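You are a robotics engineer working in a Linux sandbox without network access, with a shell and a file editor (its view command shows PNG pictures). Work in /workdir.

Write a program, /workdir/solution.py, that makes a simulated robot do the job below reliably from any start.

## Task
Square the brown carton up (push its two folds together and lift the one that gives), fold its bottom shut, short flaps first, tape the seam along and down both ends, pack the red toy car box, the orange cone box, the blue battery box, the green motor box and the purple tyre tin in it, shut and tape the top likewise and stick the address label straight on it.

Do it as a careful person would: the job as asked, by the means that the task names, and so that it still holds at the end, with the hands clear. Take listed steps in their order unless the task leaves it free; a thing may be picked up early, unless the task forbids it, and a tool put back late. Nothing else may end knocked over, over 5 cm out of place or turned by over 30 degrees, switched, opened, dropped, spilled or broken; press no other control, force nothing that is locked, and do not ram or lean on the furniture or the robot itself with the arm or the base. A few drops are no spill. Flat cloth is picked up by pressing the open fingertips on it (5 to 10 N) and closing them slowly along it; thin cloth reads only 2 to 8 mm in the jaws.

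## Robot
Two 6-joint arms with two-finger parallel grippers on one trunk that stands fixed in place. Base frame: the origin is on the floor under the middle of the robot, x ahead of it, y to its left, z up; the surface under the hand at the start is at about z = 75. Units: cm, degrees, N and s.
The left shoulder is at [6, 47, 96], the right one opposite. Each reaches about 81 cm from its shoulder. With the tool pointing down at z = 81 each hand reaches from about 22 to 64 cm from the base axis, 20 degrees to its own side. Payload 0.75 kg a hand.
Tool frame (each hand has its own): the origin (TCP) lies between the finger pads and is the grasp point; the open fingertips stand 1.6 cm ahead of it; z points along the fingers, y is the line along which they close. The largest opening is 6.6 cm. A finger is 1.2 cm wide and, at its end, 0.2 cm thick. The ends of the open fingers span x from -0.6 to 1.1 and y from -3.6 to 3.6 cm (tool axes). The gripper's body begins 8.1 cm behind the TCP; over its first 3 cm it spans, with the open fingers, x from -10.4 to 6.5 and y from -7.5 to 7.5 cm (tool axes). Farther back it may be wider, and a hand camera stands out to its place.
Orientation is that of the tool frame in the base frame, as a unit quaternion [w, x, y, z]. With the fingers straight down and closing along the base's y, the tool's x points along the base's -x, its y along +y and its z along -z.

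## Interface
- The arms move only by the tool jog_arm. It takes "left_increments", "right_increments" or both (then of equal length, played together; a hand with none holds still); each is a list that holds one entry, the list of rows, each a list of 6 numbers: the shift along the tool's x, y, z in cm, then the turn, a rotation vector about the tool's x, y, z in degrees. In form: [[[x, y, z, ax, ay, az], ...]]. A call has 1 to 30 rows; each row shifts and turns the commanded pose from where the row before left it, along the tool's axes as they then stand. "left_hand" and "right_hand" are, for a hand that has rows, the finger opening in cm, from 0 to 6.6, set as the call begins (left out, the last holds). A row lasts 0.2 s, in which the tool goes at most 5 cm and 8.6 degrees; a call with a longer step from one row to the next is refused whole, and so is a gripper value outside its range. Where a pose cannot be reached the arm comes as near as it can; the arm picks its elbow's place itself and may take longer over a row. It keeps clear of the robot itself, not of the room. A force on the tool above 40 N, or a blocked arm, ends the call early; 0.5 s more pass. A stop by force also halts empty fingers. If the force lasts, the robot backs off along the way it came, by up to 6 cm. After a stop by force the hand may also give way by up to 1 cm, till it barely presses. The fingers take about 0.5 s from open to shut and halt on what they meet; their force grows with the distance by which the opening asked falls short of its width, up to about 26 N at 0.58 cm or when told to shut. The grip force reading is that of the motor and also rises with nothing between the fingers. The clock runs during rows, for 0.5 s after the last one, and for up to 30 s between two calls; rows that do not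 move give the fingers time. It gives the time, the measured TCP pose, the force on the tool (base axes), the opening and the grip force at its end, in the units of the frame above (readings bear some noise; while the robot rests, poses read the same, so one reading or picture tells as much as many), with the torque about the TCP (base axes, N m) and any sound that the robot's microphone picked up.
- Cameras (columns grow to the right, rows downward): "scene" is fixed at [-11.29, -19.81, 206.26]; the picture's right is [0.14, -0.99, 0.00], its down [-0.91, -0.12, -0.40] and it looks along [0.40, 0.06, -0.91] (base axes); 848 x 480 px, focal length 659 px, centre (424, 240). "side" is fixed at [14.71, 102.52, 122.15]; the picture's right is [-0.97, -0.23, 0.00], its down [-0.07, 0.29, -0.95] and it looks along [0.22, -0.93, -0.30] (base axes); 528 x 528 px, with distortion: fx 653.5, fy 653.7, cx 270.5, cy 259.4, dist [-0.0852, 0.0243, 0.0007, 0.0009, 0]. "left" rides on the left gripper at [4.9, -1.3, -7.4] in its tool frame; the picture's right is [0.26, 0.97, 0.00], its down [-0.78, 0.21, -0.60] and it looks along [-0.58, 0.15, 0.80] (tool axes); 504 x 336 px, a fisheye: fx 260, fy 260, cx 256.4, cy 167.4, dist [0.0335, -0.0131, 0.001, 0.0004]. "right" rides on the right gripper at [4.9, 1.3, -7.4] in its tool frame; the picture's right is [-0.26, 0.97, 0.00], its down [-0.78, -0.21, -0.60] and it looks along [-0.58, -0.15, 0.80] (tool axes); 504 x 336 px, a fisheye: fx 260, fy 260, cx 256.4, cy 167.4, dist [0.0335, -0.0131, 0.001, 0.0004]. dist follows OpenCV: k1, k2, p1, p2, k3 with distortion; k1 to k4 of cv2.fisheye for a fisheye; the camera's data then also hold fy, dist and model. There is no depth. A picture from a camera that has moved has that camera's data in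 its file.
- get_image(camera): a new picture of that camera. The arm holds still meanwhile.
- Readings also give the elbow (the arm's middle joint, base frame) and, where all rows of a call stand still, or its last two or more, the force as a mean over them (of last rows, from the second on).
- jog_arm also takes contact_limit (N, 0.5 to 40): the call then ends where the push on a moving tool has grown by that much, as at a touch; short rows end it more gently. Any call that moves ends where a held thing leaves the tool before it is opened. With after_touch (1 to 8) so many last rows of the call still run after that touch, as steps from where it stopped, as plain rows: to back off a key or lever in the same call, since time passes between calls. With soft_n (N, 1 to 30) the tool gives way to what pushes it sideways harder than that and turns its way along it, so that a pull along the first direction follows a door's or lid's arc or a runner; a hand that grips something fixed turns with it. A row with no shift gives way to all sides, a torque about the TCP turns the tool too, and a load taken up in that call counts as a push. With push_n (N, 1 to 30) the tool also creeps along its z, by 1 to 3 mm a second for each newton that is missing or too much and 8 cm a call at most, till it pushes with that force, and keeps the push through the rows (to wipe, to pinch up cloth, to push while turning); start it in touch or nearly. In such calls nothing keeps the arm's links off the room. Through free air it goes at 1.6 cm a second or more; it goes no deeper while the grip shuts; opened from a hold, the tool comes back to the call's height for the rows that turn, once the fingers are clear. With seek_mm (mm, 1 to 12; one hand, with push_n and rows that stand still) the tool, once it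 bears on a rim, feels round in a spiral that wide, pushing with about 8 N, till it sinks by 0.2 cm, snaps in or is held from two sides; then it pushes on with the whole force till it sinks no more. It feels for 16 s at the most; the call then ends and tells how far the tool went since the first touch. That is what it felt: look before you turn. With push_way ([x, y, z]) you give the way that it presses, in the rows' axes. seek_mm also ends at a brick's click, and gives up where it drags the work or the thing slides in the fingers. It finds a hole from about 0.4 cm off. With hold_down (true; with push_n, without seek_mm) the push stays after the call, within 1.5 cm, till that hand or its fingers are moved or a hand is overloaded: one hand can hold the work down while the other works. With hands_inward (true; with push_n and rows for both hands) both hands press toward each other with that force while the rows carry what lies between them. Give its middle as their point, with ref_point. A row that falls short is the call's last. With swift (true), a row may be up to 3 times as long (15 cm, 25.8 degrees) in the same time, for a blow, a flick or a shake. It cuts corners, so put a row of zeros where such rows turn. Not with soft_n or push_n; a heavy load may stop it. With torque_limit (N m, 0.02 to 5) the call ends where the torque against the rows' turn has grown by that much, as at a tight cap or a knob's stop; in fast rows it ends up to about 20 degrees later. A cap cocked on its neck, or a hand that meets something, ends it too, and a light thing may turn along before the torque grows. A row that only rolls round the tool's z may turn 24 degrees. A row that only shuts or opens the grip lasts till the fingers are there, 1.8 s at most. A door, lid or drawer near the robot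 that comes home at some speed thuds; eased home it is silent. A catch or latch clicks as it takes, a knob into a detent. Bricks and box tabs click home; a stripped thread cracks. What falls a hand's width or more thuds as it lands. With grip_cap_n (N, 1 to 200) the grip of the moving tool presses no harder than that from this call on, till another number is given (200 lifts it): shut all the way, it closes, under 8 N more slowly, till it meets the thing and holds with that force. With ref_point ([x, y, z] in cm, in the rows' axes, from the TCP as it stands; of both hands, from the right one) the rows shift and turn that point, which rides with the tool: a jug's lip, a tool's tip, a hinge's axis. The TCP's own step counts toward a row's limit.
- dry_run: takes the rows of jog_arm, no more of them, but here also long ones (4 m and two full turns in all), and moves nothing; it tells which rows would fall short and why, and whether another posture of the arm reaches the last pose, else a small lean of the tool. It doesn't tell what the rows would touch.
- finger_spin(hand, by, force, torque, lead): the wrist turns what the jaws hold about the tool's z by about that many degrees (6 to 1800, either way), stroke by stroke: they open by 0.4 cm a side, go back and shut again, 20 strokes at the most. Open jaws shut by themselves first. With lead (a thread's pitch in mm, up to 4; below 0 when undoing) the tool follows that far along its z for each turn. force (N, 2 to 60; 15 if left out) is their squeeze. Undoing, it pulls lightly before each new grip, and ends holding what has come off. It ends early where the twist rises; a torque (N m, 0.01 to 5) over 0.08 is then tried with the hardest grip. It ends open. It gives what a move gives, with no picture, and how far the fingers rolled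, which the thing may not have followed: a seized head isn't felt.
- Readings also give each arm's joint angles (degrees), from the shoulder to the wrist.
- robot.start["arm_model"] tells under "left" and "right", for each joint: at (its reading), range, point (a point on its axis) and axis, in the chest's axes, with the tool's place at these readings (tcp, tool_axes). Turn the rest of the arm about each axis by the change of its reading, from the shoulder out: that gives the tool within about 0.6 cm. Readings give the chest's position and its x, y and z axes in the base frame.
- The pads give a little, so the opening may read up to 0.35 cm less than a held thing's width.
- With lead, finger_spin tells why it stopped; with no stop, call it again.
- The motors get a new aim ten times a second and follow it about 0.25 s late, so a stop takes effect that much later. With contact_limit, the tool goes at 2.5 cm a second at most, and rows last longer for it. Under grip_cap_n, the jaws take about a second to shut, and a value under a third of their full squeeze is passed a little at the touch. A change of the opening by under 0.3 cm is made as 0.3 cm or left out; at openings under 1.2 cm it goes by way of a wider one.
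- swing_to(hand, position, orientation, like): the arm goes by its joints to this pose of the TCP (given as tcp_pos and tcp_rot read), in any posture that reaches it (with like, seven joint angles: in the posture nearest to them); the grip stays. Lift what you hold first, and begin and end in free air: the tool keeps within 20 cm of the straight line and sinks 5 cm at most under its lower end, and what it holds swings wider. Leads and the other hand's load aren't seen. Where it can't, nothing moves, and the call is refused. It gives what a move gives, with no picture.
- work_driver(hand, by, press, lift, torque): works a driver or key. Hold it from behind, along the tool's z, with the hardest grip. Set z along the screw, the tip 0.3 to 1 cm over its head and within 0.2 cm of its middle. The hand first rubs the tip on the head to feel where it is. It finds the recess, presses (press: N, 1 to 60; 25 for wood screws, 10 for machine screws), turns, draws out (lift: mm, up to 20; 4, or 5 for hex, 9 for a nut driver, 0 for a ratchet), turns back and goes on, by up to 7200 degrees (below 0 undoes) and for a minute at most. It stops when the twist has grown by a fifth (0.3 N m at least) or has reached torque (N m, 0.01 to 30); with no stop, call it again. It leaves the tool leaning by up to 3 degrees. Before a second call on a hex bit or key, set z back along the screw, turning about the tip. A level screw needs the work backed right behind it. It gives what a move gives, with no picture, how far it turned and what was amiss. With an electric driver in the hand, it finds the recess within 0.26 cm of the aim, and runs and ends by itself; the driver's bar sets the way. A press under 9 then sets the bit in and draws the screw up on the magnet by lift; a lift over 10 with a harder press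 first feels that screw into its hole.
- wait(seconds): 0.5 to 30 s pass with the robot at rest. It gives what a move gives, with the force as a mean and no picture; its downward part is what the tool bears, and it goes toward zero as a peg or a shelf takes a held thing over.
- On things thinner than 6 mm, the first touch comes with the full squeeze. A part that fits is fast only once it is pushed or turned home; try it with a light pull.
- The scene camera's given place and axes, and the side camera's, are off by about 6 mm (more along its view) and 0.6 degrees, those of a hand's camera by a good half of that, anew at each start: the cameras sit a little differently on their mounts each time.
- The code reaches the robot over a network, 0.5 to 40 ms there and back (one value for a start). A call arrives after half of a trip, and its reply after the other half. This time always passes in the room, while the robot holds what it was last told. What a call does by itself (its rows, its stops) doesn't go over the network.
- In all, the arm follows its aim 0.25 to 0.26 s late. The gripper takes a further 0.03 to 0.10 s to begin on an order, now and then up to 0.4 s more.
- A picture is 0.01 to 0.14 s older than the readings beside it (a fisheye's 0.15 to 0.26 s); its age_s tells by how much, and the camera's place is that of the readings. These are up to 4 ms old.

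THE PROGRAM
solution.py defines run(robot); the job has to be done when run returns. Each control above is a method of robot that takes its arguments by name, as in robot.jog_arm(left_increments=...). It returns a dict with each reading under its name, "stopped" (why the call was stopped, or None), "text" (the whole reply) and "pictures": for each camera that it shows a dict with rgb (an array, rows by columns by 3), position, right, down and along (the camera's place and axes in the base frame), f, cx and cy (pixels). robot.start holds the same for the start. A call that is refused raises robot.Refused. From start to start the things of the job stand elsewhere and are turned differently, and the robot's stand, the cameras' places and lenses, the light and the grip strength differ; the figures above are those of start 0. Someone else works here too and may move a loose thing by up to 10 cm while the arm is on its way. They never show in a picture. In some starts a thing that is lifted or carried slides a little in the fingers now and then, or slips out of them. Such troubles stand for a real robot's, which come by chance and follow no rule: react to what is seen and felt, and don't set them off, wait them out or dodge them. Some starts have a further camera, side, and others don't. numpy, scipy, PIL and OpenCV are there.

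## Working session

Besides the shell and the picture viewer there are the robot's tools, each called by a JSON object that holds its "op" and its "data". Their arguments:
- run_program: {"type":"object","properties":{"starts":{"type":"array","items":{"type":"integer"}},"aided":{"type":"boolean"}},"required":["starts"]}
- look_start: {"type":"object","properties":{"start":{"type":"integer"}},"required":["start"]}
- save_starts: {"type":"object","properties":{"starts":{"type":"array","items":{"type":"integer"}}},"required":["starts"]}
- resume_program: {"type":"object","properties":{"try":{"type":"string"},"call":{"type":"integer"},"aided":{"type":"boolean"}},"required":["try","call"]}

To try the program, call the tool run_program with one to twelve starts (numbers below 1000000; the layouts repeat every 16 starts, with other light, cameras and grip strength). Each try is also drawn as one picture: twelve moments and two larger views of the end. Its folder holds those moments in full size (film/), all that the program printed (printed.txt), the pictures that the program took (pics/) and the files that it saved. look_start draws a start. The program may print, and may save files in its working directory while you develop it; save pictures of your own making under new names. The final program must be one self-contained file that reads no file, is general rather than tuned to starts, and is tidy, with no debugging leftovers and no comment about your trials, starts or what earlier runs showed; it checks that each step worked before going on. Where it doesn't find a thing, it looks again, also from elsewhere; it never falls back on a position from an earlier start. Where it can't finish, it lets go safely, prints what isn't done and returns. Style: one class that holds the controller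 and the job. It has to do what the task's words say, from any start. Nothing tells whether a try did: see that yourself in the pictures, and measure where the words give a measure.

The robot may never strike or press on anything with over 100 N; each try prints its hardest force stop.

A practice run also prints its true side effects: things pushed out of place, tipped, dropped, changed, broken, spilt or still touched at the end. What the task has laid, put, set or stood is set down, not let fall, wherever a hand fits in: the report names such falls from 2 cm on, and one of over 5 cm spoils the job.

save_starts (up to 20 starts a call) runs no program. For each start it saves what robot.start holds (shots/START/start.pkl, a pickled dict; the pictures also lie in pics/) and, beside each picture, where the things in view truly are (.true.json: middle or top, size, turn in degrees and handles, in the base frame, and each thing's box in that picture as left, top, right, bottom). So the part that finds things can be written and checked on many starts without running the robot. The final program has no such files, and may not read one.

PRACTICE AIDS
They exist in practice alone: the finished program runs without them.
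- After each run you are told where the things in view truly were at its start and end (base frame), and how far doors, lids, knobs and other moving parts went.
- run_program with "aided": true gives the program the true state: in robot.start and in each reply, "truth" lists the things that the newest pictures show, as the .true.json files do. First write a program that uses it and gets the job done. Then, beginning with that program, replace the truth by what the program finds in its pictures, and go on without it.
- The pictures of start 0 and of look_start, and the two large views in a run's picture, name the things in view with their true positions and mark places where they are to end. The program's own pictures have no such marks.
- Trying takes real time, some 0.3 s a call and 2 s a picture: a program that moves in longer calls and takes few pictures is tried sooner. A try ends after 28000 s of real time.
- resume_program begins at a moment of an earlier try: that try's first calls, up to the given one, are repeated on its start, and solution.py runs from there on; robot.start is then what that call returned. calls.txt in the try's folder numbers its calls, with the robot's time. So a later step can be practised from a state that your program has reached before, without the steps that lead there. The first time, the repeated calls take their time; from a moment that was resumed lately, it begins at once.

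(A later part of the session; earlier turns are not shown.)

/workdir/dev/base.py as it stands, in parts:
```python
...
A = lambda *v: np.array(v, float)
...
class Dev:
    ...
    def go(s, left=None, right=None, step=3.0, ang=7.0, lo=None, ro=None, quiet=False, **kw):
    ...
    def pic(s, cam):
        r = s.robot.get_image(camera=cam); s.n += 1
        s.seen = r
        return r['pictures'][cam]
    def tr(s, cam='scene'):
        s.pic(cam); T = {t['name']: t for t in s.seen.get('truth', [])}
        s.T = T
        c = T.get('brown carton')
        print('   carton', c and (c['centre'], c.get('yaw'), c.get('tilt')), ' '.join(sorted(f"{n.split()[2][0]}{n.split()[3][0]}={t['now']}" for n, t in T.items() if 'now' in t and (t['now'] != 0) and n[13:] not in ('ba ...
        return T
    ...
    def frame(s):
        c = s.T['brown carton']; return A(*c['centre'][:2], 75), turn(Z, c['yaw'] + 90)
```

{"op": "resume_program", "data": {"try": "runs/018_start11", "call": 32, "aided": true}}

```text
start 11: the program ran to its end; ended at 65 s after 23 calls; force stops 0; side effects: parcel back is still touched; parcel left bottom is still touched; picture: runs/019_start11/film.png
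truly, at the start (base frame, cm): brown carton middle [41.1, -3.0, 75.2], turned -92.0 degrees; red toy car box middle [27.7, 29.3, 77.2], turned -90.0 degrees; brown carton inside top [36.6, -2.9, 82.8], turned -92.0 degrees; orange cone box middle [35.1, 29.7, 77.0], turned -90.0 degrees; blue battery box middle [42.0, 26.5, 77.2], turned -90.0 degrees; green motor box middle [36.1, 18.5, 76.9], turned -90.0 degrees; purple tyre tin middle [28.1, 18.1, 77.2], turned -90.0 degrees; address label middle [53.8, 17.8, 82.5], turned -86.0 degrees; grey order tray middle [34.5, 24.5, 75.6], turned -90.0 degrees; brown carton left bottom flap middle [32.7, 0.8, 75.8], turned to 0.0 degrees (shut 90.0, open 0.0); brown carton front bottom flap middle [32.2, -2.7, 75.2], turned to 0.0 degrees (shut 90.0, open 0.0); brown carton left wall middle [41.2, 0.5, 75.8], turned to 2.0 degrees (shut 90.0, open 0.0); label feeder middle [56.4, 18.0, 78.7], turned -86.0 degrees; remote control middle [56.2, 44.0, 76.3], turned -86.0 degrees; brown carton back bottom flap middle [31.8, -17.7, 76.1], turned to 0.0 degrees (shut 90.0, open 0.0); brown carton left top flap middle [49.7, 0.2, 75.8], turned to 0.0 degrees (shut 90.0, open 0.0)
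truly, at the end (base frame, cm): brown carton middle [44.2, -7.5, 75.2], turned -96.0 degrees; red toy car box middle [27.7, 29.3, 77.2], turned -90.0 degrees; brown carton inside top [39.7, -7.0, 82.8], turned -96.0 degrees; orange cone box middle [35.1, 29.8, 77.0], turned -90.0 degrees; blue battery box middle [42.0, 26.6, 77.2], turned -90.0 degrees; green motor box middle [36.1, 18.6, 76.9], turned -90.0 degrees; purple tyre tin middle [28.2, 18.1, 77.2], turned -90.0 degrees; address label middle [53.8, 17.8, 82.5], turned -86.0 degrees; brown carton left bottom flap middle [41.0, 0.1, 82.8], turned to 101.8 degrees (shut 90.0, open 0.0); brown carton left wall middle [45.3, 3.4, 82.9], turned to 88.2 degrees (shut 90.0, open 0.0); brown carton back wall middle [44.0, -8.0, 90.6], turned to 91.8 degrees (shut 90.0, open 0.0); brown carton back bottom flap middle [35.2, -7.0, 90.5], turned to -0.4 degrees (shut 90.0, open 0.0); brown carton right wall middle [42.9, -18.9, 82.9], turned to 88.2 degrees (shut 90.0, open 0.0); brown carton front bottom flap middle [35.4, -6.6, 75.2], turned to 0.6 degrees (shut 90.0, open 0.0); brown carton right bottom flap middle [34.4, -18.0, 82.8], turned to -0.0 degrees (shut 90.0, open 0.0); brown carton back top flap middle [52.8, -8.9, 90.6], turned to 0.0 degrees (shut 90.0, open 0.0)
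truly, parts that move: brown carton left bottom flap turns from 90 (shut) to 0 (open) degrees: 0 at the start, 0 to 106.2 on the way, 101.8 at the end; brown carton front bottom flap turns from 90 (shut) to 0 (open) degrees: 0 at the start, 0 to 0.6 on the way, 0.6 at the end; brown carton left wall turns from 90 (shut) to 0 (open) degrees: 2 at the start, 2 to 91.8 on the way, 88.2 at the end; brown carton back bottom flap turns from 90 (shut) to 0 (open) degrees: 0 at the start, -0.4 to 0 on the way, -0.4 at the end; brown carton left top flap turns from 90 (shut) to 0 (open) degrees: 0 at the start, 0 to 0 on the way, 0 at the end; brown carton right wall turns from 90 (shut) to 0 (open) degrees: 6.2 at the start, 6.2 to 91.8 on the way, 88.2 at the end; brown carton right bottom flap turns from 90 (shut) to 0 (open) degrees: -0 at the start, -0 to -0 on the way, -0 at the end; brown carton back wall turns from 90 (shut) to 0 (open) degrees: 173.8 at the start, 88.3 to 173.8 on the way, 91.8 at the end
   carton ([42.7, -7.4, 75.2], -90.0, 0) lw=90.5 rw=90.5
#34 t=33.8 (1.3s) r p=[ 39.5  -15.75  92.21] err=[0.56 0.19 2.77] rot=[ 2.7 -2.5 -0.9] F=[-4.4 -6.3 20.4] o=6.6 g=0.1 j=[43 21  0 88  0 68 44] 
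   carton ([42.7, -7.4, 75.2], -90.0, 0) lw=90.9 rw=90.9
   carton ([42.7, -7.4, 75.2], -90.0, 0) lw=91.5 rw=91.5
-8 fwd [-0.9  5.1  3.1] back [ 0.8 -3.7 -2.1] mean [-0.05  0.7   0.5 ] moved [-0.43 -1.23  0.67]
   carton ([42.7, -7.4, 75.2], -90.0, 0) fb=0.5 lb=4.6 lw=91.7 rw=91.7
20 fwd [-1.5  6.2  4.4] back [ 1.7 -4.8 -2.4] mean [0.1 0.7 1. ] moved [ 0.45 -1.49  1.09]
   carton ([42.7, -7.4, 75.2], -90.0, 0) fb=0.5 lb=40.7 lw=91.6 rw=91.6
45 fwd [-6.  11.5  2.8] back [ 1.6 -5.  -3. ] mean [-2.2   3.25 -0.1 ] moved [ 0.46 -1.27  0.92]
   carton ([42.7, -7.4, 75.2], -90.0, 0) fb=0.5 lb=76.7 lw=91.7 rw=91.7
70 fwd [-5.9  6.9  3.8] back [ 0.2 -3.2 -1.6] mean [-2.85  1.85  1.1 ] moved [ 0.84 -1.07  0.93]
   carton ([42.8, -7.4, 75.2], -91.0, 0) bb=-0.2 fb=0.5 lb=100.9 lw=91.2 rw=91.2
95 fwd [-10.1   8.7   2.5] back [ 0.3 -2.9  0.4] mean [-4.9   2.9   1.45] moved [ 0.81 -0.29  0.34]
   carton ([44.2, -7.5, 75.2], -96.0, 0) bb=-0.4 fb=0.5 lb=106.2 lw=87.8 rw=87.8
120 fwd [-12.   9.   2.] back [-2.3  1.5  1.9] mean [-7.15  5.25  1.95] moved [ 0.43  0.04 -0.03]
```

```bash
cd /workdir && ls && ls runs && cat dev/base.py && cat dev/geo.py && cat dev/view.py
```

```text
dev
pics
runs
shots
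solution.py
start0
v
002_start11
003_start11
004_start11
005_start11
006_start11
007_start10
008_start10
009_start10
010_start10
011_start10
012_start11
013_start11
014_start11
015_start11
016_start11
017_start11
018_start11
019_start11
import time, json, pickle
import numpy as np, cv2
from scipy.spatial.transform import Rotation as Rot
np.set_printoptions(precision=2, suppress=True, linewidth=200)
A = lambda *v: np.array(v, float)
def unit(v):
    v = np.asarray(v, float); return v / np.linalg.norm(v)
def quat(q): return Rot.from_quat([q[1], q[2], q[3], q[0]]).as_matrix()
def turn(axis, deg): return Rot.from_rotvec(unit(axis) * np.radians(deg)).as_matrix()
def axes(z, y=None, x=None):
    z = unit(z)
    if y is not None:
        x = unit(np.cross(y, z))
    else:
        x = unit(np.asarray(x, float) - z * np.dot(x, z))
    return np.column_stack([x, np.cross(z, x), z])
DOWN = axes([0, 0, -1], [0, 1, 0])
X, Y, Z = np.eye(3)
def rv(R): return np.degrees(Rot.from_matrix(R).as_rotvec())

class Dev:
    def __init__(s, robot):
        s.robot = robot; s.last = robot.start
        s.cmd = {h: s.pose(h) for h in ('left', 'right')}
        s.n = 0
        if robot.start['t'] > 0 and 'FROM' in globals():
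            import glob
            log = pickle.load(open(glob.glob(f'/workdir/runs/{FROM}*/cmd.pkl')[0], 'rb'))
            s.n, s.cmd = log[robot.start['t']]
        s.log = {}
    def pose(s, h): return np.array(s.last[h + '_tcp_pos'], float), quat(s.last[h + '_tcp_rot'])
    def rows(s, h, way, step, ang):
        p, R = s.cmd[h]; out = []
        for q, S in way:
            q = np.asarray(q, float); w = Rot.from_matrix(R.T @ S).as_rotvec()
            n = max(1, int(np.ceil(max(np.linalg.norm(q - p) / step, np.degrees(np.linalg.norm(w)) / ang))))
            for i in range(1, n + 1):
                out.append((p + (q - p) * i / n, R @ Rot.from_rotvec(w * i / n).as_matrix()))
            p, R = q, S
        return out
    def go(s, left=None, right=None, step=3.0, ang=7.0, lo=None, ro=None, quiet=False, **kw):
        ways = {h: (w if isinstance(w, list) else [w]) for h, w in (('left', left), ('right', right)) if w is not None}
        tracks = {h: s.rows(h, w, step, ang) for h, w in ways.items()}
        n = max(len(t) for t in tracks.values())
        for h, t in tracks.items():
            tracks[h] = t + [t[-1]] * (n - len(t))
        for a in range(0, n, 30):
            args = dict(kw)
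            for h, t in tracks.items():
                p, R = s.cmd[h]; rows = []
                for q, S in t[a:a + 30]:
                    rows.append([float(v) for v in np.r_[R.T @ (q - p), rv(R.T @ S)]]); p, R = q, S
                s.cmd[h] = (p, R); args[h + '_increments'] = [rows]
                o = lo if h == 'left' else ro
                if o is not None: args[h + '_hand'] = o
            t0 = time.time()
            s.last = s.robot.jog_arm(**args); s.n += 1
            if not quiet:
                for h in tracks: s.report(h, time.time() - t0)
            if s.last['stopped']:
                print('   STOP', s.last['stopped'][:75])
                for h in tracks: s.cmd[h] = s.pose(h)
            s.log[s.last['t']] = (s.n, dict(s.cmd)); pickle.dump(s.log, open('cmd.pkl', 'wb'))
            if s.last['stopped']: return False
        return True
    def report(s, h, dt=0):
        p, R = s.pose(h); q, S = s.cmd[h]
        print(f"#{s.n} t={s.last['t']:.1f} ({dt:.1f}s) {h[0]} p={p} err={p - q} rot={rv(R @ S.T).round(1)} F={np.array(s.last[h + '_force'])} o={s.last[h + '_opening']} g={s.last[h + '_finger_force']} j={np.array(s.last[h + '_joint angles']).round().astype(int)}", s.last.get('sound', ''))
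    def pic(s, cam):
        r = s.robot.get_image(camera=cam); s.n += 1
        s.seen = r
        return r['pictures'][cam]
    def tr(s, cam='scene'):
        s.pic(cam); T = {t['name']: t for t in s.seen.get('truth', [])}
        s.T = T
        c = T.get('brown carton')
        print('   carton', c and (c['centre'], c.get('yaw'), c.get('tilt')), ' '.join(sorted(f"{n.split()[2][0]}{n.split()[3][0]}={t['now']}" for n, t in T.items() if 'now' in t and (t['now'] != 0) and n[13:] not in ('back wall',))))
        return T
    def tip(s, h, f=0):
        p, R = s.pose(h); return p + R @ A(.25, f * s.last[h + '_opening'] / 2, 1.6)
    def settle(s, h, p, R, tol=.12, w=(1, 1, 1), n=5):
        for i in range(n):
            e = (p - s.pose(h)[0]) * w
            if np.abs(e).max() < tol: break
            s.go(**{h: [(s.cmd[h][0] + e, R)] * 2}, quiet=True)
    def F(s, h): return np.array(s.last[h + '_force'])
    def frame(s):
        c = s.T['brown carton']; return A(*c['centre'][:2], 75), turn(Z, c['yaw'] + 90)
# ---- kinematics and clearance model -------------------------------------------------
SIDE = {'left': 1, 'right': -1}
def shoulder(h): return A(6, 47 * SIDE[h], 96)
def joints(h, p, R, flip=False):
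    """six joint angles, elbow and wrist; None when out of reach"""
    w = p - 20 * R[:, 2]; d = w - shoulder(h); D = np.linalg.norm(d)
    if D > 60.5: return None
    az = np.arctan2(d[1], d[0]); e = A(np.cos(az), np.sin(az), 0); j = A(-e[1], e[0], 0)
    up = np.arctan2(np.hypot(d[0], d[1]), d[2]) - np.arccos((30.59 ** 2 + D * D - 900) / (2 * 30.59 * D))
    el = shoulder(h) + 30.59 * (e * np.sin(up) + Z * np.cos(up)); f = (w - el) / 30
    q2 = np.degrees(up) - 11.2; q4 = np.degrees(np.arctan2(f @ e, f[2])) % 360 - q2
    n = np.cross(j, f); z = R[:, 2]; sg = -1 if flip else 1
    q6 = sg * np.degrees(np.arccos(np.clip(z @ f, -1, 1))); q5 = np.arctan2(sg * z @ j, sg * z @ n)
    k = j * np.cos(q5) - n * np.sin(q5); q7 = np.arctan2(np.cross(k, R[:, 1]) @ z, k @ R[:, 1]); m = -SIDE[h]
    return A(m * np.degrees(az), q2, q4, m * np.degrees(q5), q6, m * np.degrees(q7)), el, w
def slack(h, p, R):
    """degrees to the nearest joint limit"""
    r = joints(h, p, R)
    if r is None: return -5 * (np.linalg.norm(p - 20 * R[:, 2] - shoulder(h)) - 60.5) - 10
    q = r[0]
    return min(70 - q[1], q[2] - 15, 175 - abs(q[3]), 126 - q[4], q[4] - 10, 175 - abs(q[5]))
def block(lo, hi, d=.7):
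    g = [np.linspace(a, b, max(2, int(np.ceil((b - a) / d)) + 1)) for a, b in zip(lo, hi)]
    P = np.stack(np.meshgrid(*g, indexing='ij'), -1).reshape(-1, 3)
    return P[(np.isclose(P, lo) | np.isclose(P, hi)).any(1)]
def finger_pts(o):
    out = []
    for z in np.arange(1.6, -7.6, -.35):
        t = 1.6 - z; w = min(.6 + .375 * t, 2.9); c = .25 * max(0, 1 - t / 6); i = .105 * min(t, 6); b = .2 + .425 * min(t, 5.6)
        for x in np.linspace(c - w, c + w, 2 + int(w * 3)):
            for y in (i, (i + b) / 2, b): out += [(x, o / 2 + y, z), (x, -o / 2 - y, z)]
    return np.array(out)
def body_pts(h):
    s = -1.3 * SIDE[h]
    return np.vstack([block((-3.3, -7.5, -10), (3.3, 7.5, -7.8)), block((3.5, s - 1.6, -9), (6.4, s + 1.6, -6.8)), block((-10.8, -2.2, -14), (-6, 2.2, -10)),
                      block((-7, -1.5, -14), (-3, 1.5, -11)), block((-3, -3, -23), (3, 3, -10), 1)])
BODY = {h: body_pts(h) for h in SIDE}
def hand_pts(h, p, R, o, part='all'):
    P = [] if part == 'body' else [finger_pts(o) @ R.T + p]
    if part != 'fingers':
        P.append(BODY[h] @ R.T + p); r = joints(h, p, R)
        if r:
            t = np.linspace(0, 1, 25)[:, None]; c = r[2] + t * (r[1] - r[2])
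            P += [c + 3 * v for v in (X, -X, Y, -Y, Z, -Z)]
    return np.vstack(P)
def gap(P, boxes):
    """least signed distance from the points to the boxes {name: (centre, axes, half sizes)}"""
    out = {}
    for n, (c, R, hs) in boxes.items():
        q = np.abs((P - c) @ R) - hs
        out[n] = (np.linalg.norm(np.maximum(q, 0), axis=1) + np.minimum(q.max(1), 0)).min()
    return out
def carton_boxes(O, K, th=90, fl=None):
    """O: middle of the front wall's inner face. K columns: u (left to right fold), v (bottom to top), n (into the tube)"""
    fl = fl or {}; r = np.radians(th); e = A(np.cos(r), 0, np.sin(r)); a = A(-11, 0, 0); b = -a; d = a + 15 * e; c = b + 15 * e; out = {}
    for n, p, q, short in (('front', a, b, 0), ('right', b, c, 1), ('back', c, d, 0), ('left', d, a, 1)):
        u = unit(q - p); i = np.cross(u, Y); m = (p + q) / 2 - .175 * i; L = np.linalg.norm(q - p) / 2; hg = 4.6 if short else 5.05
        out[n] = (m, np.column_stack([u, Y, i]), A(L, hg, .175))
        for end, sg in (('b', -1), ('t', 1)):
            f = np.radians(fl.get(n[0] + end, 0)); w = sg * Y * np.cos(f) + i * np.sin(f)
            out[n[0] + end] = (m + sg * Y * hg + 3.83 * w, np.column_stack([u, w, np.cross(u, w)]), A(L - .3, 3.83, .175))
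    return {n: (O + K @ c, K @ R, hs) for n, (c, R, hs) in out.items()}
def tipped(t, R, o=0, f=0): return (np.asarray(t, float) - R @ A(.25, f * o / 2, 1.6), R)
def aim(az, el, roll=0):
    z = turn(Z, az) @ A(np.cos(np.radians(el)), 0, -np.sin(np.radians(el))); return axes(z, y=turn(Z, az) @ Y) @ turn(Z, roll)
exec(open('/workdir/dev/base.py').read()); exec(open('/workdir/dev/geo.py').read())
import itertools
def draw(scenes, lim=((10, 70), (-45, 30), (73, 125)), k=7, out='/workdir/v/a.png'):
    rows = []
    for boxes, pts in scenes:
        ims = []
        for (i, si), (j, sj) in (((1, -1), (0, -1)), ((1, -1), (2, -1)), ((0, 1), (2, -1))):
            W = int((lim[i][1] - lim[i][0]) * k); H = int((lim[j][1] - lim[j][0]) * k); im = np.full((H, W, 3), 255, 'uint8')
            f = lambda P: np.stack([(P[..., i] - lim[i][si < 0]) * si * k, (P[..., j] - lim[j][sj < 0]) * sj * k], -1).round().astype(int)
            for P, col in zip(pts, ((200, 120, 0), (0, 140, 0), (0, 0, 220), (200, 0, 200))):
                u = f(P); u = u[(u >= 0).all(1) & (u[:, 0] < W) & (u[:, 1] < H)]; im[u[:, 1], u[:, 0]] = col
            for n, (c, R, hs) in boxes.items():
                S = np.array(list(itertools.product((-1, 1), repeat=3))); u = f(c + (S * hs) @ R.T)
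                for a, b in itertools.combinations(range(8), 2):
                    if (S[a] != S[b]).sum() == 1: cv2.line(im, tuple(map(int, u[a])), tuple(map(int, u[b])), (30, 70, 130), 1)
            cv2.rectangle(im, (0, 0), (W - 1, H - 1), (0, 0, 0)); ims.append(im)
        H = max(m.shape[0] for m in ims); rows.append(np.hstack([np.pad(m, ((0, H - m.shape[0]), (0, 0), (0, 0))) for m in ims]))
    cv2.imwrite(out, np.vstack(rows))
def worst(g, n=3): return ' '.join(f'{k}:{v:.1f}' for k, v in sorted(g.items(), key=lambda t: t[1])[:n])
def box(lo, hi): lo, hi = A(*lo), A(*hi); return ((lo + hi) / 2, np.eye(3), (hi - lo) / 2)
def world(edge, ty):
    return {'table': box((edge, -99, 60), (99, 99, 75)), 'plat': box((-20, -99, 60), (19, 99, 83)), 'tray': box((edge + 3, ty, 70), (edge + 27, 60, 76.2)), 'items': box((edge + 5, ty + 2, 70), (edge + 25, 60, 79.1)),
            'feeder': box((edge + 29, ty - 2, 70), (edge + 48, ty + 14, 82.6)), 'leaf': box((edge + 40, -50, 70), (99, ty, 85)), 'leaf2': box((edge + 47, -50, 70), (99, ty, 105))}
def thick(cb, t=.4): return {n: (c, R, hs + A(0, 0, t)) for n, (c, R, hs) in cb.items()}
```

```bash
cd /workdir && cat dev/e8.py dev/e9.py dev/e10.py; tail -5 runs/019*/calls.txt; cat dev/cam.py; cat dev/m; cat dev/b
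```

```text
def run(robot):
    d = Dev(robot)
    K = turn(Z, -2); c = A(41.1, -3.0, 75)
    W = lambda x, s, z: c + K @ A(x, 11 - s, z)
    L = lambda s, z, t=24: tipped(W(-3, s - .6, z + .25), K @ turn(X, -t) @ turn(Z, 90) @ DOWN)
    R = lambda s, z, t=14, x=-3: tipped(W(x, s, z), K @ turn(X, t) @ DOWN, 6.6, -1)
    d.go(left=L(-1, 12), right=R(38.5, 12), lo=0, ro=6.6, quiet=True)
    d.go(left=L(-1, 2), right=R(38.5, 2), step=2, quiet=True)
    d.go(left=L(-1, -1.5), step=.3, contact_limit=5, quiet=True)
    d.go(right=R(38.5, -1.5), step=.3, contact_limit=5, quiet=True)
    zl = d.tip('left')[2] - 75.25; zr = d.tip('right', -1)[2] - 75; print(zl, zr)
    for h in (.3, .6, .85):
        d.go(left=L(-.8, zl - .6), right=R(38.5, zr + h), quiet=True); d.settle('right', *R(38.5, zr + h), w=(0, 0, 1))
        zc = d.cmd['right'][0][2] - R(0, 0)[0][2]
        d.go(right=R(35.5, zc - .3), step=.5, quiet=True); print('height', d.tip('right', -1)[2] - 75 - zr); d.tr('side'); d.pic('left')
        for i in range(1, 7):
            d.go(left=L(-.8 + .25 * i, zl - .6), right=R(35.5 - .4 * i, zr + h + min(1.2 * i, 2.6)), step=.5, quiet=True); T = d.tr('side'); print(d.F('left'), d.F('right'), d.tip('right', -1)[2] - 75 - zr)
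            if T['brown carton left wall']['now'] > 3: return
            if max(np.linalg.norm(d.F(k)) for k in SIDE) > 30: break
        d.go(left=L(-.8, zl - .6), right=[R(35.5, zr + 1), R(38.5, zr + 1)], step=.7, quiet=True)
FROM='016'
def run(robot):
    d = Dev(robot); d.tr('side'); c, K = d.frame()
    W = lambda x, s, z: c + K @ A(x, 11 - s, z)
    L = lambda s, z, t=24: tipped(W(-3, s - .6, z + .25), K @ turn(X, -t) @ turn(Z, 90) @ DOWN)
    R = lambda s, z, t=10, x=-2: tipped(W(x, s, z), K @ turn(X, t) @ DOWN, 6.6, -1)
    sh = lambda a: np.interp(a, [25, 70], [0, 8])
    def C(a, b=1.0):
        r = np.radians(a); return R(22 + sh(a) + (15 - b) * np.cos(r) - .3, .45 + (15 - b) * np.sin(r) + np.interp(a, [10, 55], [1, -.8]))
    for a0, a1 in ((10, 25), (28, 49), (52, 73)):
        aa = np.arange(a0, a1 + 1, 3)
        d.go(left=[L(sh(a) + .5, .3, np.interp(a, [30, 72], [24, 33])) for a in aa], right=[C(a) for a in aa], step=2); d.tr('side')
    d.go(right=[C(a, 1.2) for a in (76, 79, 82)], step=2); d.tr('side')
    d.go(left=L(5, 3, 33), step=1); d.tr('side')
    d.go(right=[C(a, 1.2) for a in (86, 90, 95)], step=.7); d.tr('side'); c, K = d.frame()
    def P(f):
        r = np.radians(f); return tipped(W(-4.6 - 5.5 * np.cos(r) - .7 * np.sin(r), -.2 + 5.5 * np.sin(r) - .7 * np.cos(r), 7.5), K @ aim(-25, 20))
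    d.go(left=[L(-3, 12, 33), tipped(W(-10, -4, 10), K @ aim(-25, 20)), P(-15)], quiet=True)
    for f0, f1 in ((0, 60), (70, 120)):
        d.go(left=[P(f) for f in range(f0, f1 + 1, 10)], step=1.5); d.tr('left'); d.pic('side')
    d.go(left=tipped(W(-13, 6, 8), K @ aim(-25, 20)), step=1.5); d.tr('left')
    p, Q = d.cmd['right']; d.go(right=[(p + A(0, -1, 2), Q), (p + A(0, -5, 6), Q)], step=.7); d.tr('left'); d.tr('side')
FROM='018'
def run(robot):
    d = Dev(robot); d.tr('side'); c, K = d.frame()
    W = lambda x, s, z: c + K @ A(x, 11 - s, z)
    p, Q = d.cmd['right']; t = p + Q @ A(.25, -3.3, 1.6)
    d.go(right=tipped(t + A(0, -.3, -.5), K @ turn(X, -1) @ DOWN, 6.6, -1), ang=2); d.tr('side')
    def P(f, r0=6.5):
        r = np.radians(f); return tipped(W(-4.6 - r0 * np.cos(r) - .7 * np.sin(r), -.2 + r0 * np.sin(r) - .7 * np.cos(r), 7.5), K @ aim(-25, 20))
    d.go(left=[(d.cmd['left'][0] + A(0, 5, 9), d.cmd['left'][1]), tipped(W(-11, -4, 10), K @ aim(-25, 20)), P(-20)], quiet=True)
    def both(f):
        d.go(left=[P(a) for a in np.linspace(f - 15, f, 6)] + [P(f)] * 2, quiet=True); a = d.F('left'); pa = d.pose('left')[0]; d.tr('left')
        d.go(left=[P(a) for a in np.linspace(f, f - 15, 6)] + [P(f - 15)] * 2, quiet=True); b = d.F('left')
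        print(f, 'fwd', a, 'back', b, 'mean', (a + b) / 2, 'moved', pa - d.pose('left')[0])
    both(-8)
    for f in (20, 45, 70, 95, 120): both(f)
    d.pic('side')
51 60.9 s jog_arm
52 63.0 s jog_arm
53 63.0 s get_image
54 65.1 s jog_arm
55 65.1 s get_image
import json, numpy as np, cv2
class Cam:
    def __init__(s, d):
        s.p = np.array(d['position'], float); s.R = np.column_stack([d['right'], d['down'], d['along']]).astype(float)
        s.f = np.array([d['f'], d.get('fy', d['f'])], float); s.c = np.array([d['cx'], d['cy']], float)
        s.k = np.array(d['dist'], float) if 'dist' in d else None; s.model = d.get('model'); s.rgb = d.get('rgb')
    @classmethod
    def load(cls, png):
        d = json.load(open(png[:-4] + '.json')); d['rgb'] = cv2.imread(png)[:, :, ::-1].copy(); return cls(d)
    def pix(s, P):
        q = (np.asarray(P, float) - s.p) @ s.R
        if s.model == 'fisheye':
            r = np.hypot(q[..., 0], q[..., 1]) + 1e-9; t = np.arctan2(r, q[..., 2]); k = s.k
            u = q[..., :2] * (t * (1 + k[0]*t**2 + k[1]*t**4 + k[2]*t**6 + k[3]*t**8) / r)[..., None]
        else:
            u = q[..., :2] / q[..., 2:]
            if s.k is not None:
                k = s.k; x, y = u[..., 0], u[..., 1]; r2 = x*x + y*y; g = 1 + k[0]*r2 + k[1]*r2**2 + k[4]*r2**3
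                u = np.stack([x*g + 2*k[2]*x*y + k[3]*(r2 + 2*x*x), y*g + k[2]*(r2 + 2*y*y) + 2*k[3]*x*y], -1)
        return u * s.f + s.c
    def ray(s, uv):
        u = (np.asarray(uv, float) - s.c) / s.f
        if s.model == 'fisheye':
            r = np.linalg.norm(u, axis=-1) + 1e-9; t = r.copy(); k = s.k
            for _ in range(8): t = r / (1 + k[0]*t**2 + k[1]*t**4 + k[2]*t**6 + k[3]*t**8)
            q = np.concatenate([u * (np.sin(t) / r)[..., None], np.cos(t)[..., None]], -1)
        else:
            if s.k is not None:
                sh = u.shape; u = cv2.undistortPoints(u.reshape(-1, 1, 2), np.eye(3), s.k).reshape(sh)
            q = np.concatenate([u, np.ones(u.shape[:-1] + (1,))], -1); q /= np.linalg.norm(q, axis=-1, keepdims=True)
        return q @ s.R.T
    def at(s, uv, z):
        d = s.ray(uv); return s.p + d * ((z - s.p[2]) / d[..., 2])[..., None]
    def ortho(s, z, x0, x1, y0, y1, k):
        xs = np.arange(x1, x0, -1 / k); ys = np.arange(y1, y0, -1 / k)
        P = np.stack([*np.meshgrid(xs, ys, indexing='ij'), np.full((len(xs), len(ys)), z)], -1)
        u = s.pix(P).astype('float32')
        return cv2.remap(s.rgb, u[..., 0], u[..., 1], cv2.INTER_CUBIC)
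def grid(im, x0, x1, y0, y1, k, step=5):
    im = im.copy()
    for x in np.arange(np.ceil(x0 / step) * step, x1, step):
        r = int((x1 - x) * k); im[r:r+1, ::4] = (0, 255, 255); cv2.putText(im, f'{x:g}', (2, r), 0, .4, (255, 255, 0))
    for y in np.arange(np.ceil(y0 / step) * step, y1, step):
        c = int((y1 - y) * k); im[::4, c:c+1] = (0, 255, 255); cv2.putText(im, f'{y:g}', (c, 12), 0, .4, (255, 255, 0))
    return im
def bright(im):
    g = im.astype(float) / 255; return (np.clip(g / max(np.percentile(g, 99), .3), 0, 1) ** .75 * 255).astype('uint8')
def save(f, im): cv2.imwrite(f, im[:, :, ::-1])
#!/usr/bin/env python3
"""m [-r RUNPREFIX] [-o out] cols width cam/i,j,k[/x0,y0,x1,y1] ...   (cam: scene side left right film or a glob of saved files; index 'a' = all, 'i:j' slice; start pictures left out)"""
import sys, cv2, numpy as np, os, glob
a = sys.argv[1:]; run = ''; out = '/workdir/v/a.png'
while a[0].startswith('-'):
    if a[0] == '-r': run = a[1]
    if a[0] == '-o': out = '/workdir/v/' + a[1] + '.png'
    a = a[2:]
run = sorted(glob.glob(f'/workdir/runs/{run}*'))[-1]
cols, w = int(a[0]), int(a[1]); ims = []
if os.path.exists(out): os.remove(out)
for spec in a[2:]:
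    cam, *r = spec.split('/')
    if cam == 'film': fs = sorted(glob.glob(f'{run}/film/*.png'))
    elif cam in ('scene', 'side', 'left', 'right'): fs = [f for f in sorted(glob.glob(f'{run}/pics/*_{cam}.png'), key=lambda f: int(os.path.basename(f).split('_')[0])) if '/000_' not in f]
    else: fs = sorted(glob.glob(f'{run}/{cam}.png') + glob.glob(f'{run}/{cam}.jpg'))
    sel = []
    for i in (r[0] if r else 'a').split(','):
        if i == 'a': sel += fs
        elif ':' in i: sel += fs[slice(*[int(v) if v else None for v in i.split(':')])]
        elif -len(fs) <= int(i) < len(fs): sel.append(fs[int(i)])
    for f in sel:
        im = cv2.imread(f)
        if len(r) > 1:
            x0, y0, x1, y1 = map(int, r[1].split(',')); im = im[y0:y1, x0:x1]
        g = im.astype(float) / 255
        im = (np.clip(g / max(np.percentile(g, 99), .3), 0, 1) ** 0.75 * 255).astype('uint8')
        im = cv2.resize(im, (w, round(im.shape[0] * w / im.shape[1])), interpolation=cv2.INTER_CUBIC if w > im.shape[1] else cv2.INTER_AREA)
        cv2.putText(im, os.path.basename(f)[:-4], (4, 14), 0, .5, (0, 255, 255), 1)
        ims.append(im)
rows = []
for i in range(0, len(ims), cols):
    r = ims[i:i + cols]; h = max(m.shape[0] for m in r)
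    r = np.hstack([np.pad(m, ((0, h - m.shape[0]), (0, 0), (0, 0))) for m in r]); rows.append(np.pad(r, ((0, 0), (0, cols * w - r.shape[1]), (0, 0))))
cv2.imwrite(out, np.vstack(rows)); print(run, len(ims), np.vstack(rows).shape)
#!/bin/sh
cd /workdir; cat dev/base.py dev/geo.py dev/$1.py > solution.py; python3 -c "import ast;ast.parse(open('solution.py').read())"
```

View /workdir/start0/pics/000_scene.png

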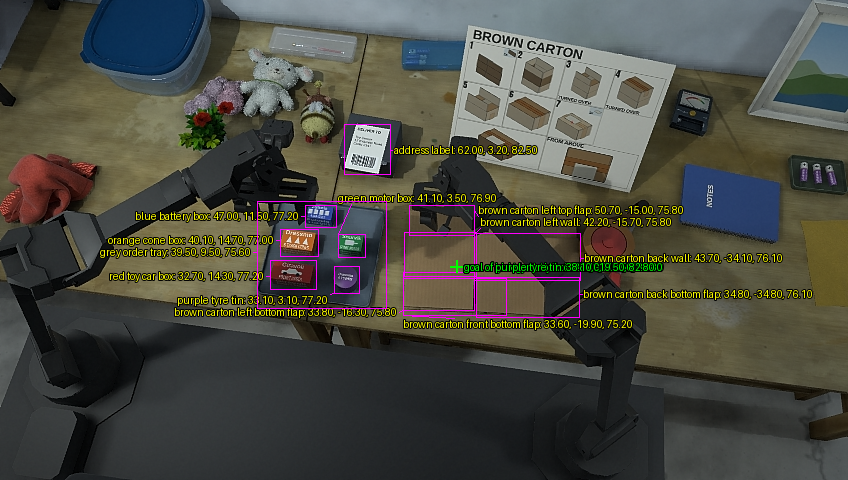

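```bash
cd /workdir && cat > dev/e11.py <<'E'
FROM='019'
def run(robot):
    d = Dev(robot); d.tr('side'); c, K = d.frame()
    W = lambda x, s, z: c + K @ A(x, 11 - s, z)
    p, Q = d.cmd['left']
    d.go(left=[(p + A(-2, 0, 0), Q), (p + A(-5, 3, 0), Q), (p + A(-8, 9, 6), Q)], step=1); d.tr('side'); d.tr('left')
    p, Q = d.cmd['right']; d.go(right=[(p + A(0, 0, 2), Q), (p + A(0, -5, 8), Q)], step=.7); d.tr('side')
    robot.wait(seconds=10); d.tr('side'); d.tr('scene'); d.pic('left'); d.pic('right')
    print(d.T)
E
dev/b e11; tail -4 runs/019*/printed.txt
```

```text
   carton ([42.8, -7.4, 75.2], -91.0, 0) bb=-0.2 fb=0.5 lb=100.9 lw=91.2 rw=91.2
95 fwd [-10.1   8.7   2.5] back [ 0.3 -2.9  0.4] mean [-4.9   2.9   1.45] moved [ 0.81 -0.29  0.34]
   carton ([44.2, -7.5, 75.2], -96.0, 0) bb=-0.4 fb=0.5 lb=106.2 lw=87.8 rw=87.8
120 fwd [-12.   9.   2.] back [-2.3  1.5  1.9] mean [-7.15  5.25  1.95] moved [ 0.43  0.04 -0.03]
```

{"op": "resume_program", "data": {"try": "runs/019_start11", "call": 54, "aided": true}}

```text
start 11: the program ran to its end; ended at 83 s after 11 calls; force stops 0; side effects: none; picture: runs/020_start11/film.png
truly, at the start (base frame, cm): brown carton middle [41.1, -3.0, 75.2], turned -92.0 degrees; red toy car box middle [27.7, 29.3, 77.2], turned -90.0 degrees; brown carton inside top [36.6, -2.9, 82.8], turned -92.0 degrees; orange cone box middle [35.1, 29.7, 77.0], turned -90.0 degrees; blue battery box middle [42.0, 26.5, 77.2], turned -90.0 degrees; green motor box middle [36.1, 18.5, 76.9], turned -90.0 degrees; purple tyre tin middle [28.1, 18.1, 77.2], turned -90.0 degrees; address label middle [53.8, 17.8, 82.5], turned -86.0 degrees; grey order tray middle [34.5, 24.5, 75.6], turned -90.0 degrees; brown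 carton left bottom flap middle [32.7, 0.8, 75.8], turned to 0.0 degrees (shut 90.0, open 0.0); brown carton front bottom flap middle [32.2, -2.7, 75.2], turned to 0.0 degrees (shut 90.0, open 0.0); brown carton left wall middle [41.2, 0.5, 75.8], turned to 2.0 degrees (shut 90.0, open 0.0); label feeder middle [56.4, 18.0, 78.7], turned -86.0 degrees; remote control middle [56.2, 44.0, 76.3], turned -86.0 degrees; brown carton back bottom flap middle [31.8, -17.7, 76.1], turned to 0.0 degrees (shut 90.0, open 0.0); brown carton left top flap middle [49.7, 0.2, 75.8], turned to 0.0 degrees (shut 90.0, open 0.0)
truly, at the end (base frame, cm): brown carton middle [42.4, -8.1, 75.2], turned -94.0 degrees; red toy car box middle [27.7, 29.3, 77.2], turned -90.0 degrees; brown carton inside top [37.9, -7.8, 82.9], turned -94.0 degrees; orange cone box middle [35.1, 29.8, 77.0], turned -90.0 degrees; blue battery box middle [42.0, 26.6, 77.2], turned -90.0 degrees; green motor box middle [36.1, 18.6, 76.9], turned -90.0 degrees; purple tyre tin middle [28.2, 18.1, 77.2], turned -90.0 degrees; address label middle [53.8, 17.8, 82.5], turned -86.0 degrees; brown carton left bottom flap middle [36.3, -0.2, 82.7], turned to 59.2 degrees (shut 90.0, open 0.0); brown carton back wall middle [42.4, -9.0, 90.5], turned to 93.3 degrees (shut 90.0, open 0.0); brown carton right wall middle [41.6, -19.7, 82.9], turned to 86.7 degrees (shut 90.0, open 0.0); brown carton back bottom flap middle [33.5, -8.3, 90.6], turned to -0.4 degrees (shut 90.0, open 0.0); brown carton left wall middle [43.1, 2.6, 82.9], turned to 86.7 degrees (shut 90.0, open 0.0); brown carton right bottom flap middle [33.1, -19.1, 82.9], turned to -0.0 degrees (shut 90.0, open 0.0); brown carton back top flap middle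 [51.2, -9.6, 90.5], turned to 0.0 degrees (shut 90.0, open 0.0); brown carton right top flap middle [50.0, -20.3, 82.8], turned to -0.0 degrees (shut 90.0, open 0.0)
truly, parts that move: brown carton left bottom flap turns from 90 (shut) to 0 (open) degrees: 0 at the start, 0 to 106.2 on the way, 59.2 at the end; brown carton front bottom flap turns from 90 (shut) to 0 (open) degrees: 0 at the start, 0 to 1 on the way, 1 at the end; brown carton left wall turns from 90 (shut) to 0 (open) degrees: 2 at the start, 2 to 91.8 on the way, 86.7 at the end; brown carton back bottom flap turns from 90 (shut) to 0 (open) degrees: 0 at the start, -0.4 to 0 on the way, -0.4 at the end; brown carton left top flap turns from 90 (shut) to 0 (open) degrees: 0 at the start, 0 to 0 on the way, 0 at the end; brown carton back wall turns from 90 (shut) to 0 (open) degrees: 89.5 at the start, 88.3 to 93.3 on the way, 93.3 at the end; brown carton right wall turns from 90 (shut) to 0 (open) degrees: 90.5 at the start, 86.7 to 91.8 on the way, 86.7 at the end; brown carton right bottom flap turns from 90 (shut) to 0 (open) degrees: -0 at the start, -0 to -0 on the way, -0 at the end
, 'blue battery box': {'name': 'blue battery box', 'centre': [42.0, 26.6, 77.2], 'size': [6.0, 3.1, 3.6], 'yaw': -90.0, 'tilt': 0, 'foot_top_z': [75.4, 79.0]}, 'green motor box': {'name': 'green motor box', 'centre': [36.1, 18.6, 76.9], 'size': [5.0, 3.6, 3.0], 'yaw': -90.0, 'tilt': 0, 'foot_top_z': [75.4, 78.4]}, 'purple tyre tin': {'name': 'purple tyre tin', 'centre': [28.2, 18.1, 77.2], 'size': [4.9, 4.9, 3.6], 'yaw': -90.0, 'tilt': 0, 'foot_top_z': [75.4, 79.0]}, 'address label': {'name': 'address label', 'centre': [53.8, 17.8, 82.5], 'size': [7.6, 11.4, 0.0], 'yaw': -86.0, 'tilt': 0, 'foot_top_z': [82.4,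 82.6]}, 'brown carton left bottom flap': {'name': 'brown carton left bottom flap', 'centre': [36.3, -0.2, 82.7], 'handles': [[34.6, -2.8, 85.0]], 'moves': 'turns', 'axis': [0.0, -0.06, 1.0], 'pivot': [38.5, 2.9, 82.9], 'now': 59.2, 'shut_open': [90.0, 0.0]}, 'brown carton back wall': {'name': 'brown carton back wall', 'centre': [42.4, -9.0, 90.5], 'moves': 'turns', 'axis': [-1.0, 0.07, 0.0], 'pivot': [41.6, -20.0, 90.3], 'now': 93.3, 'shut_open': [90.0, 0.0]}, 'brown carton right wall': {'name': 'brown carton right wall', 'centre': [41.6, -19.7, 82.9], 'moves': 'turns', 'axis': [-1.0, 0.07, 0.0], 'pivot': [41.6, -19.1, 75.4], 'now': 86.7, 'shut_open': [90.0, 0.0]}, 'brown carton back bottom flap': {'name': 'brown carton back bottom flap', 'centre': [33.5, -8.3, 90.6], 'handles': [[30.3, -11.7, 90.6]], 'moves': 'turns', 'axis': [-0.07, -1.0, 0.0], 'pivot': [37.3, -8.6, 90.6], 'now': -0.4, 'shut_open': [90.0, 0.0]}, 'brown carton left wall': {'name': 'brown carton left wall', 'centre': [43.1, 2.6, 82.9], 'moves': 'turns', 'axis': [-1.0, 0.07, 0.0], 'pivot': [43.1, 2.0, 90.4], 'now': 86.7, 'shut_open': [90.0, 0.0]}, 'brown carton right bottom flap': {'name': 'brown carton right bottom flap', 'centre': [33.1, -19.1, 82.9], 'handles': [[30.1, -18.8, 80.5]], 'moves': 'turns', 'axis': [0.0, 0.06, -1.0], 'pivot': [36.9, -19.4, 82.9], 'now': -0.0, 'shut_open': [90.0, 0.0]}, 'brown carton back top flap': {'name': 'brown carton back top flap', 'centre': [51.2, -9.6, 90.5], 'handles': [[54.2, -9.8, 90.5]], 'moves': 'turns', 'axis': [0.07, 1.0, 0.0], 'pivot': [47.4, -9.3, 90.5], 'now': 0.0, 'shut_open': [90.0, 0.0]}, 'brown carton right top flap': {'name': 'brown carton right top flap', 'centre': [50.0, -20.3, 82.8], 'handles': [[53.0, -20.5, 82.8]], 'moves': 'turns', 'axis': [0.0,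 -0.06, 1.0], 'pivot': [46.2, -20.0, 82.8], 'now': -0.0, 'shut_open': [90.0, 0.0]}}
```

```bash
cd /workdir && head -c 2500 runs/020*/printed.txt; dev/m 2 700 side/0,-1 scene/-1 left/-1
```

```text
   carton ([44.2, -7.5, 75.2], -96.0, 0) bb=-0.4 fb=0.6 lb=101.8 lw=88.2 rw=88.2
#56 t=68.9 (3.1s) l p=[29.82  6.96 88.43] err=[-0.    0.02 -0.85] rot=[ 1.1 -0.1 -0. ] F=[ 1.5 -5.6 -5.1] o=0.0 g=26.3 j=[  78   24    0  125 -112   54  148] 
   carton ([44.1, -7.5, 75.2], -96.0, 1) bb=-0.4 fb=1.0 lb=59.2 lw=88.6 rw=88.6
   carton ([44.1, -7.5, 75.2], -96.0, 1) bb=-0.4 lb=59.2 lw=88.6 rw=88.6
#59 t=72.4 (2.5s) r p=[ 38.84 -20.72  96.42] err=[-0.1   0.22 -1.02] rot=[-0.9  1.3 -0.4] F=[6.6 6.6 0.8] o=6.6 g=0.0 j=[39 15  0 88 -1 79 40] 
   carton ([42.4, -8.1, 75.2], -94.0, 0) bb=-0.4 lb=59.2 lw=86.7 rw=86.7
   carton ([42.4, -8.1, 75.2], -94.0, 0) bb=-0.4 lb=59.2 lw=86.7 rw=86.7
   carton ([42.4, -8.1, 75.2], -94.0, 0) bb=-0.4 lb=59.2 lw=86.7 rw=86.7
{'brown carton': {'name': 'brown carton', 'centre': [42.4, -8.1, 75.2], 'size': [22.0, 10.1, 0.4], 'yaw': -94.0, 'tilt': 0, 'foot_top_z': [75.0, 75.4]}, 'red toy car box': {'name': 'red toy car box', 'centre': [27.7, 29.3, 77.2], 'size': [8.5, 4.0, 3.6], 'yaw': -90.0, 'tilt': 0, 'foot_top_z': [75.4, 79.0]}, 'brown carton inside': {'name': 'brown carton inside', 'top': [37.9, -7.8, 82.9], 'size': [20.8, 13.8], 'yaw': -94.0}, 'orange cone box': {'name': 'orange cone box', 'centre': [35.1, 29.8, 77.0], 'size': [7.0, 4.2, 3.2], 'yaw': -90.0, 'tilt': 0, 'foot_top_z': [75.4, 78.6]}, 'blue battery box': {'name': 'blue battery box', 'centre': [42.0, 26.6, 77.2], 'size': [6.0, 3.1, 3.6], 'yaw': -90.0, 'tilt': 0, 'foot_top_z': [75.4, 79.0]}, 'green motor box': {'name': 'green motor box', 'centre': [36.1, 18.6, 76.9], 'size': [5.0, 3.6, 3.0], 'yaw':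 -90.0, 'tilt': 0, 'foot_top_z': [75.4, 78.4]}, 'purple tyre tin': {'name': 'purple tyre tin', 'centre': [28.2, 18.1, 77.2], 'size': [4.9, 4.9, 3.6], 'yaw': -90.0, 'tilt': 0, 'foot_top_z': [75.4, 79.0]}, 'address label': {'name': 'address label', 'centre': [53.8, 17.8, 82.5], 'size': [7.6, 11.4, 0.0], 'yaw': -86.0, 'tilt': 0, 'foot_top_z': [82.4, 82.6]}, 'brown carton left bottom flap': {'name': 'brown carton left bottom flap', 'centre': [36.3, -0.2, 82.7], 'handles': [[34.6, -2.8, 85.0]], 'moves': 'turns', 'axis': [0.0, -0.06, 1.0], 'pivot': [38.5, 2.9, 82.9], 'now': 59.2, 'shut_open': [90.0, 0.0]}, 'brown carton back wall': {'name': 'brown carton back wall', 'centre': [42.4, -9.0, 90.5], 'moves': 'turns', 'axis': [-1.0, 0.07, 0.0], 'pivot': [41.6, -20.0, 90.3], 'now': 93.3, 'shut_open': [90.0, 0.0]}, 'brown carton right wall': {'name': 'brown carton right wall', 'centre': [41.6, /workdir/runs/020_start11 4 (1167, 1400, 3)
```

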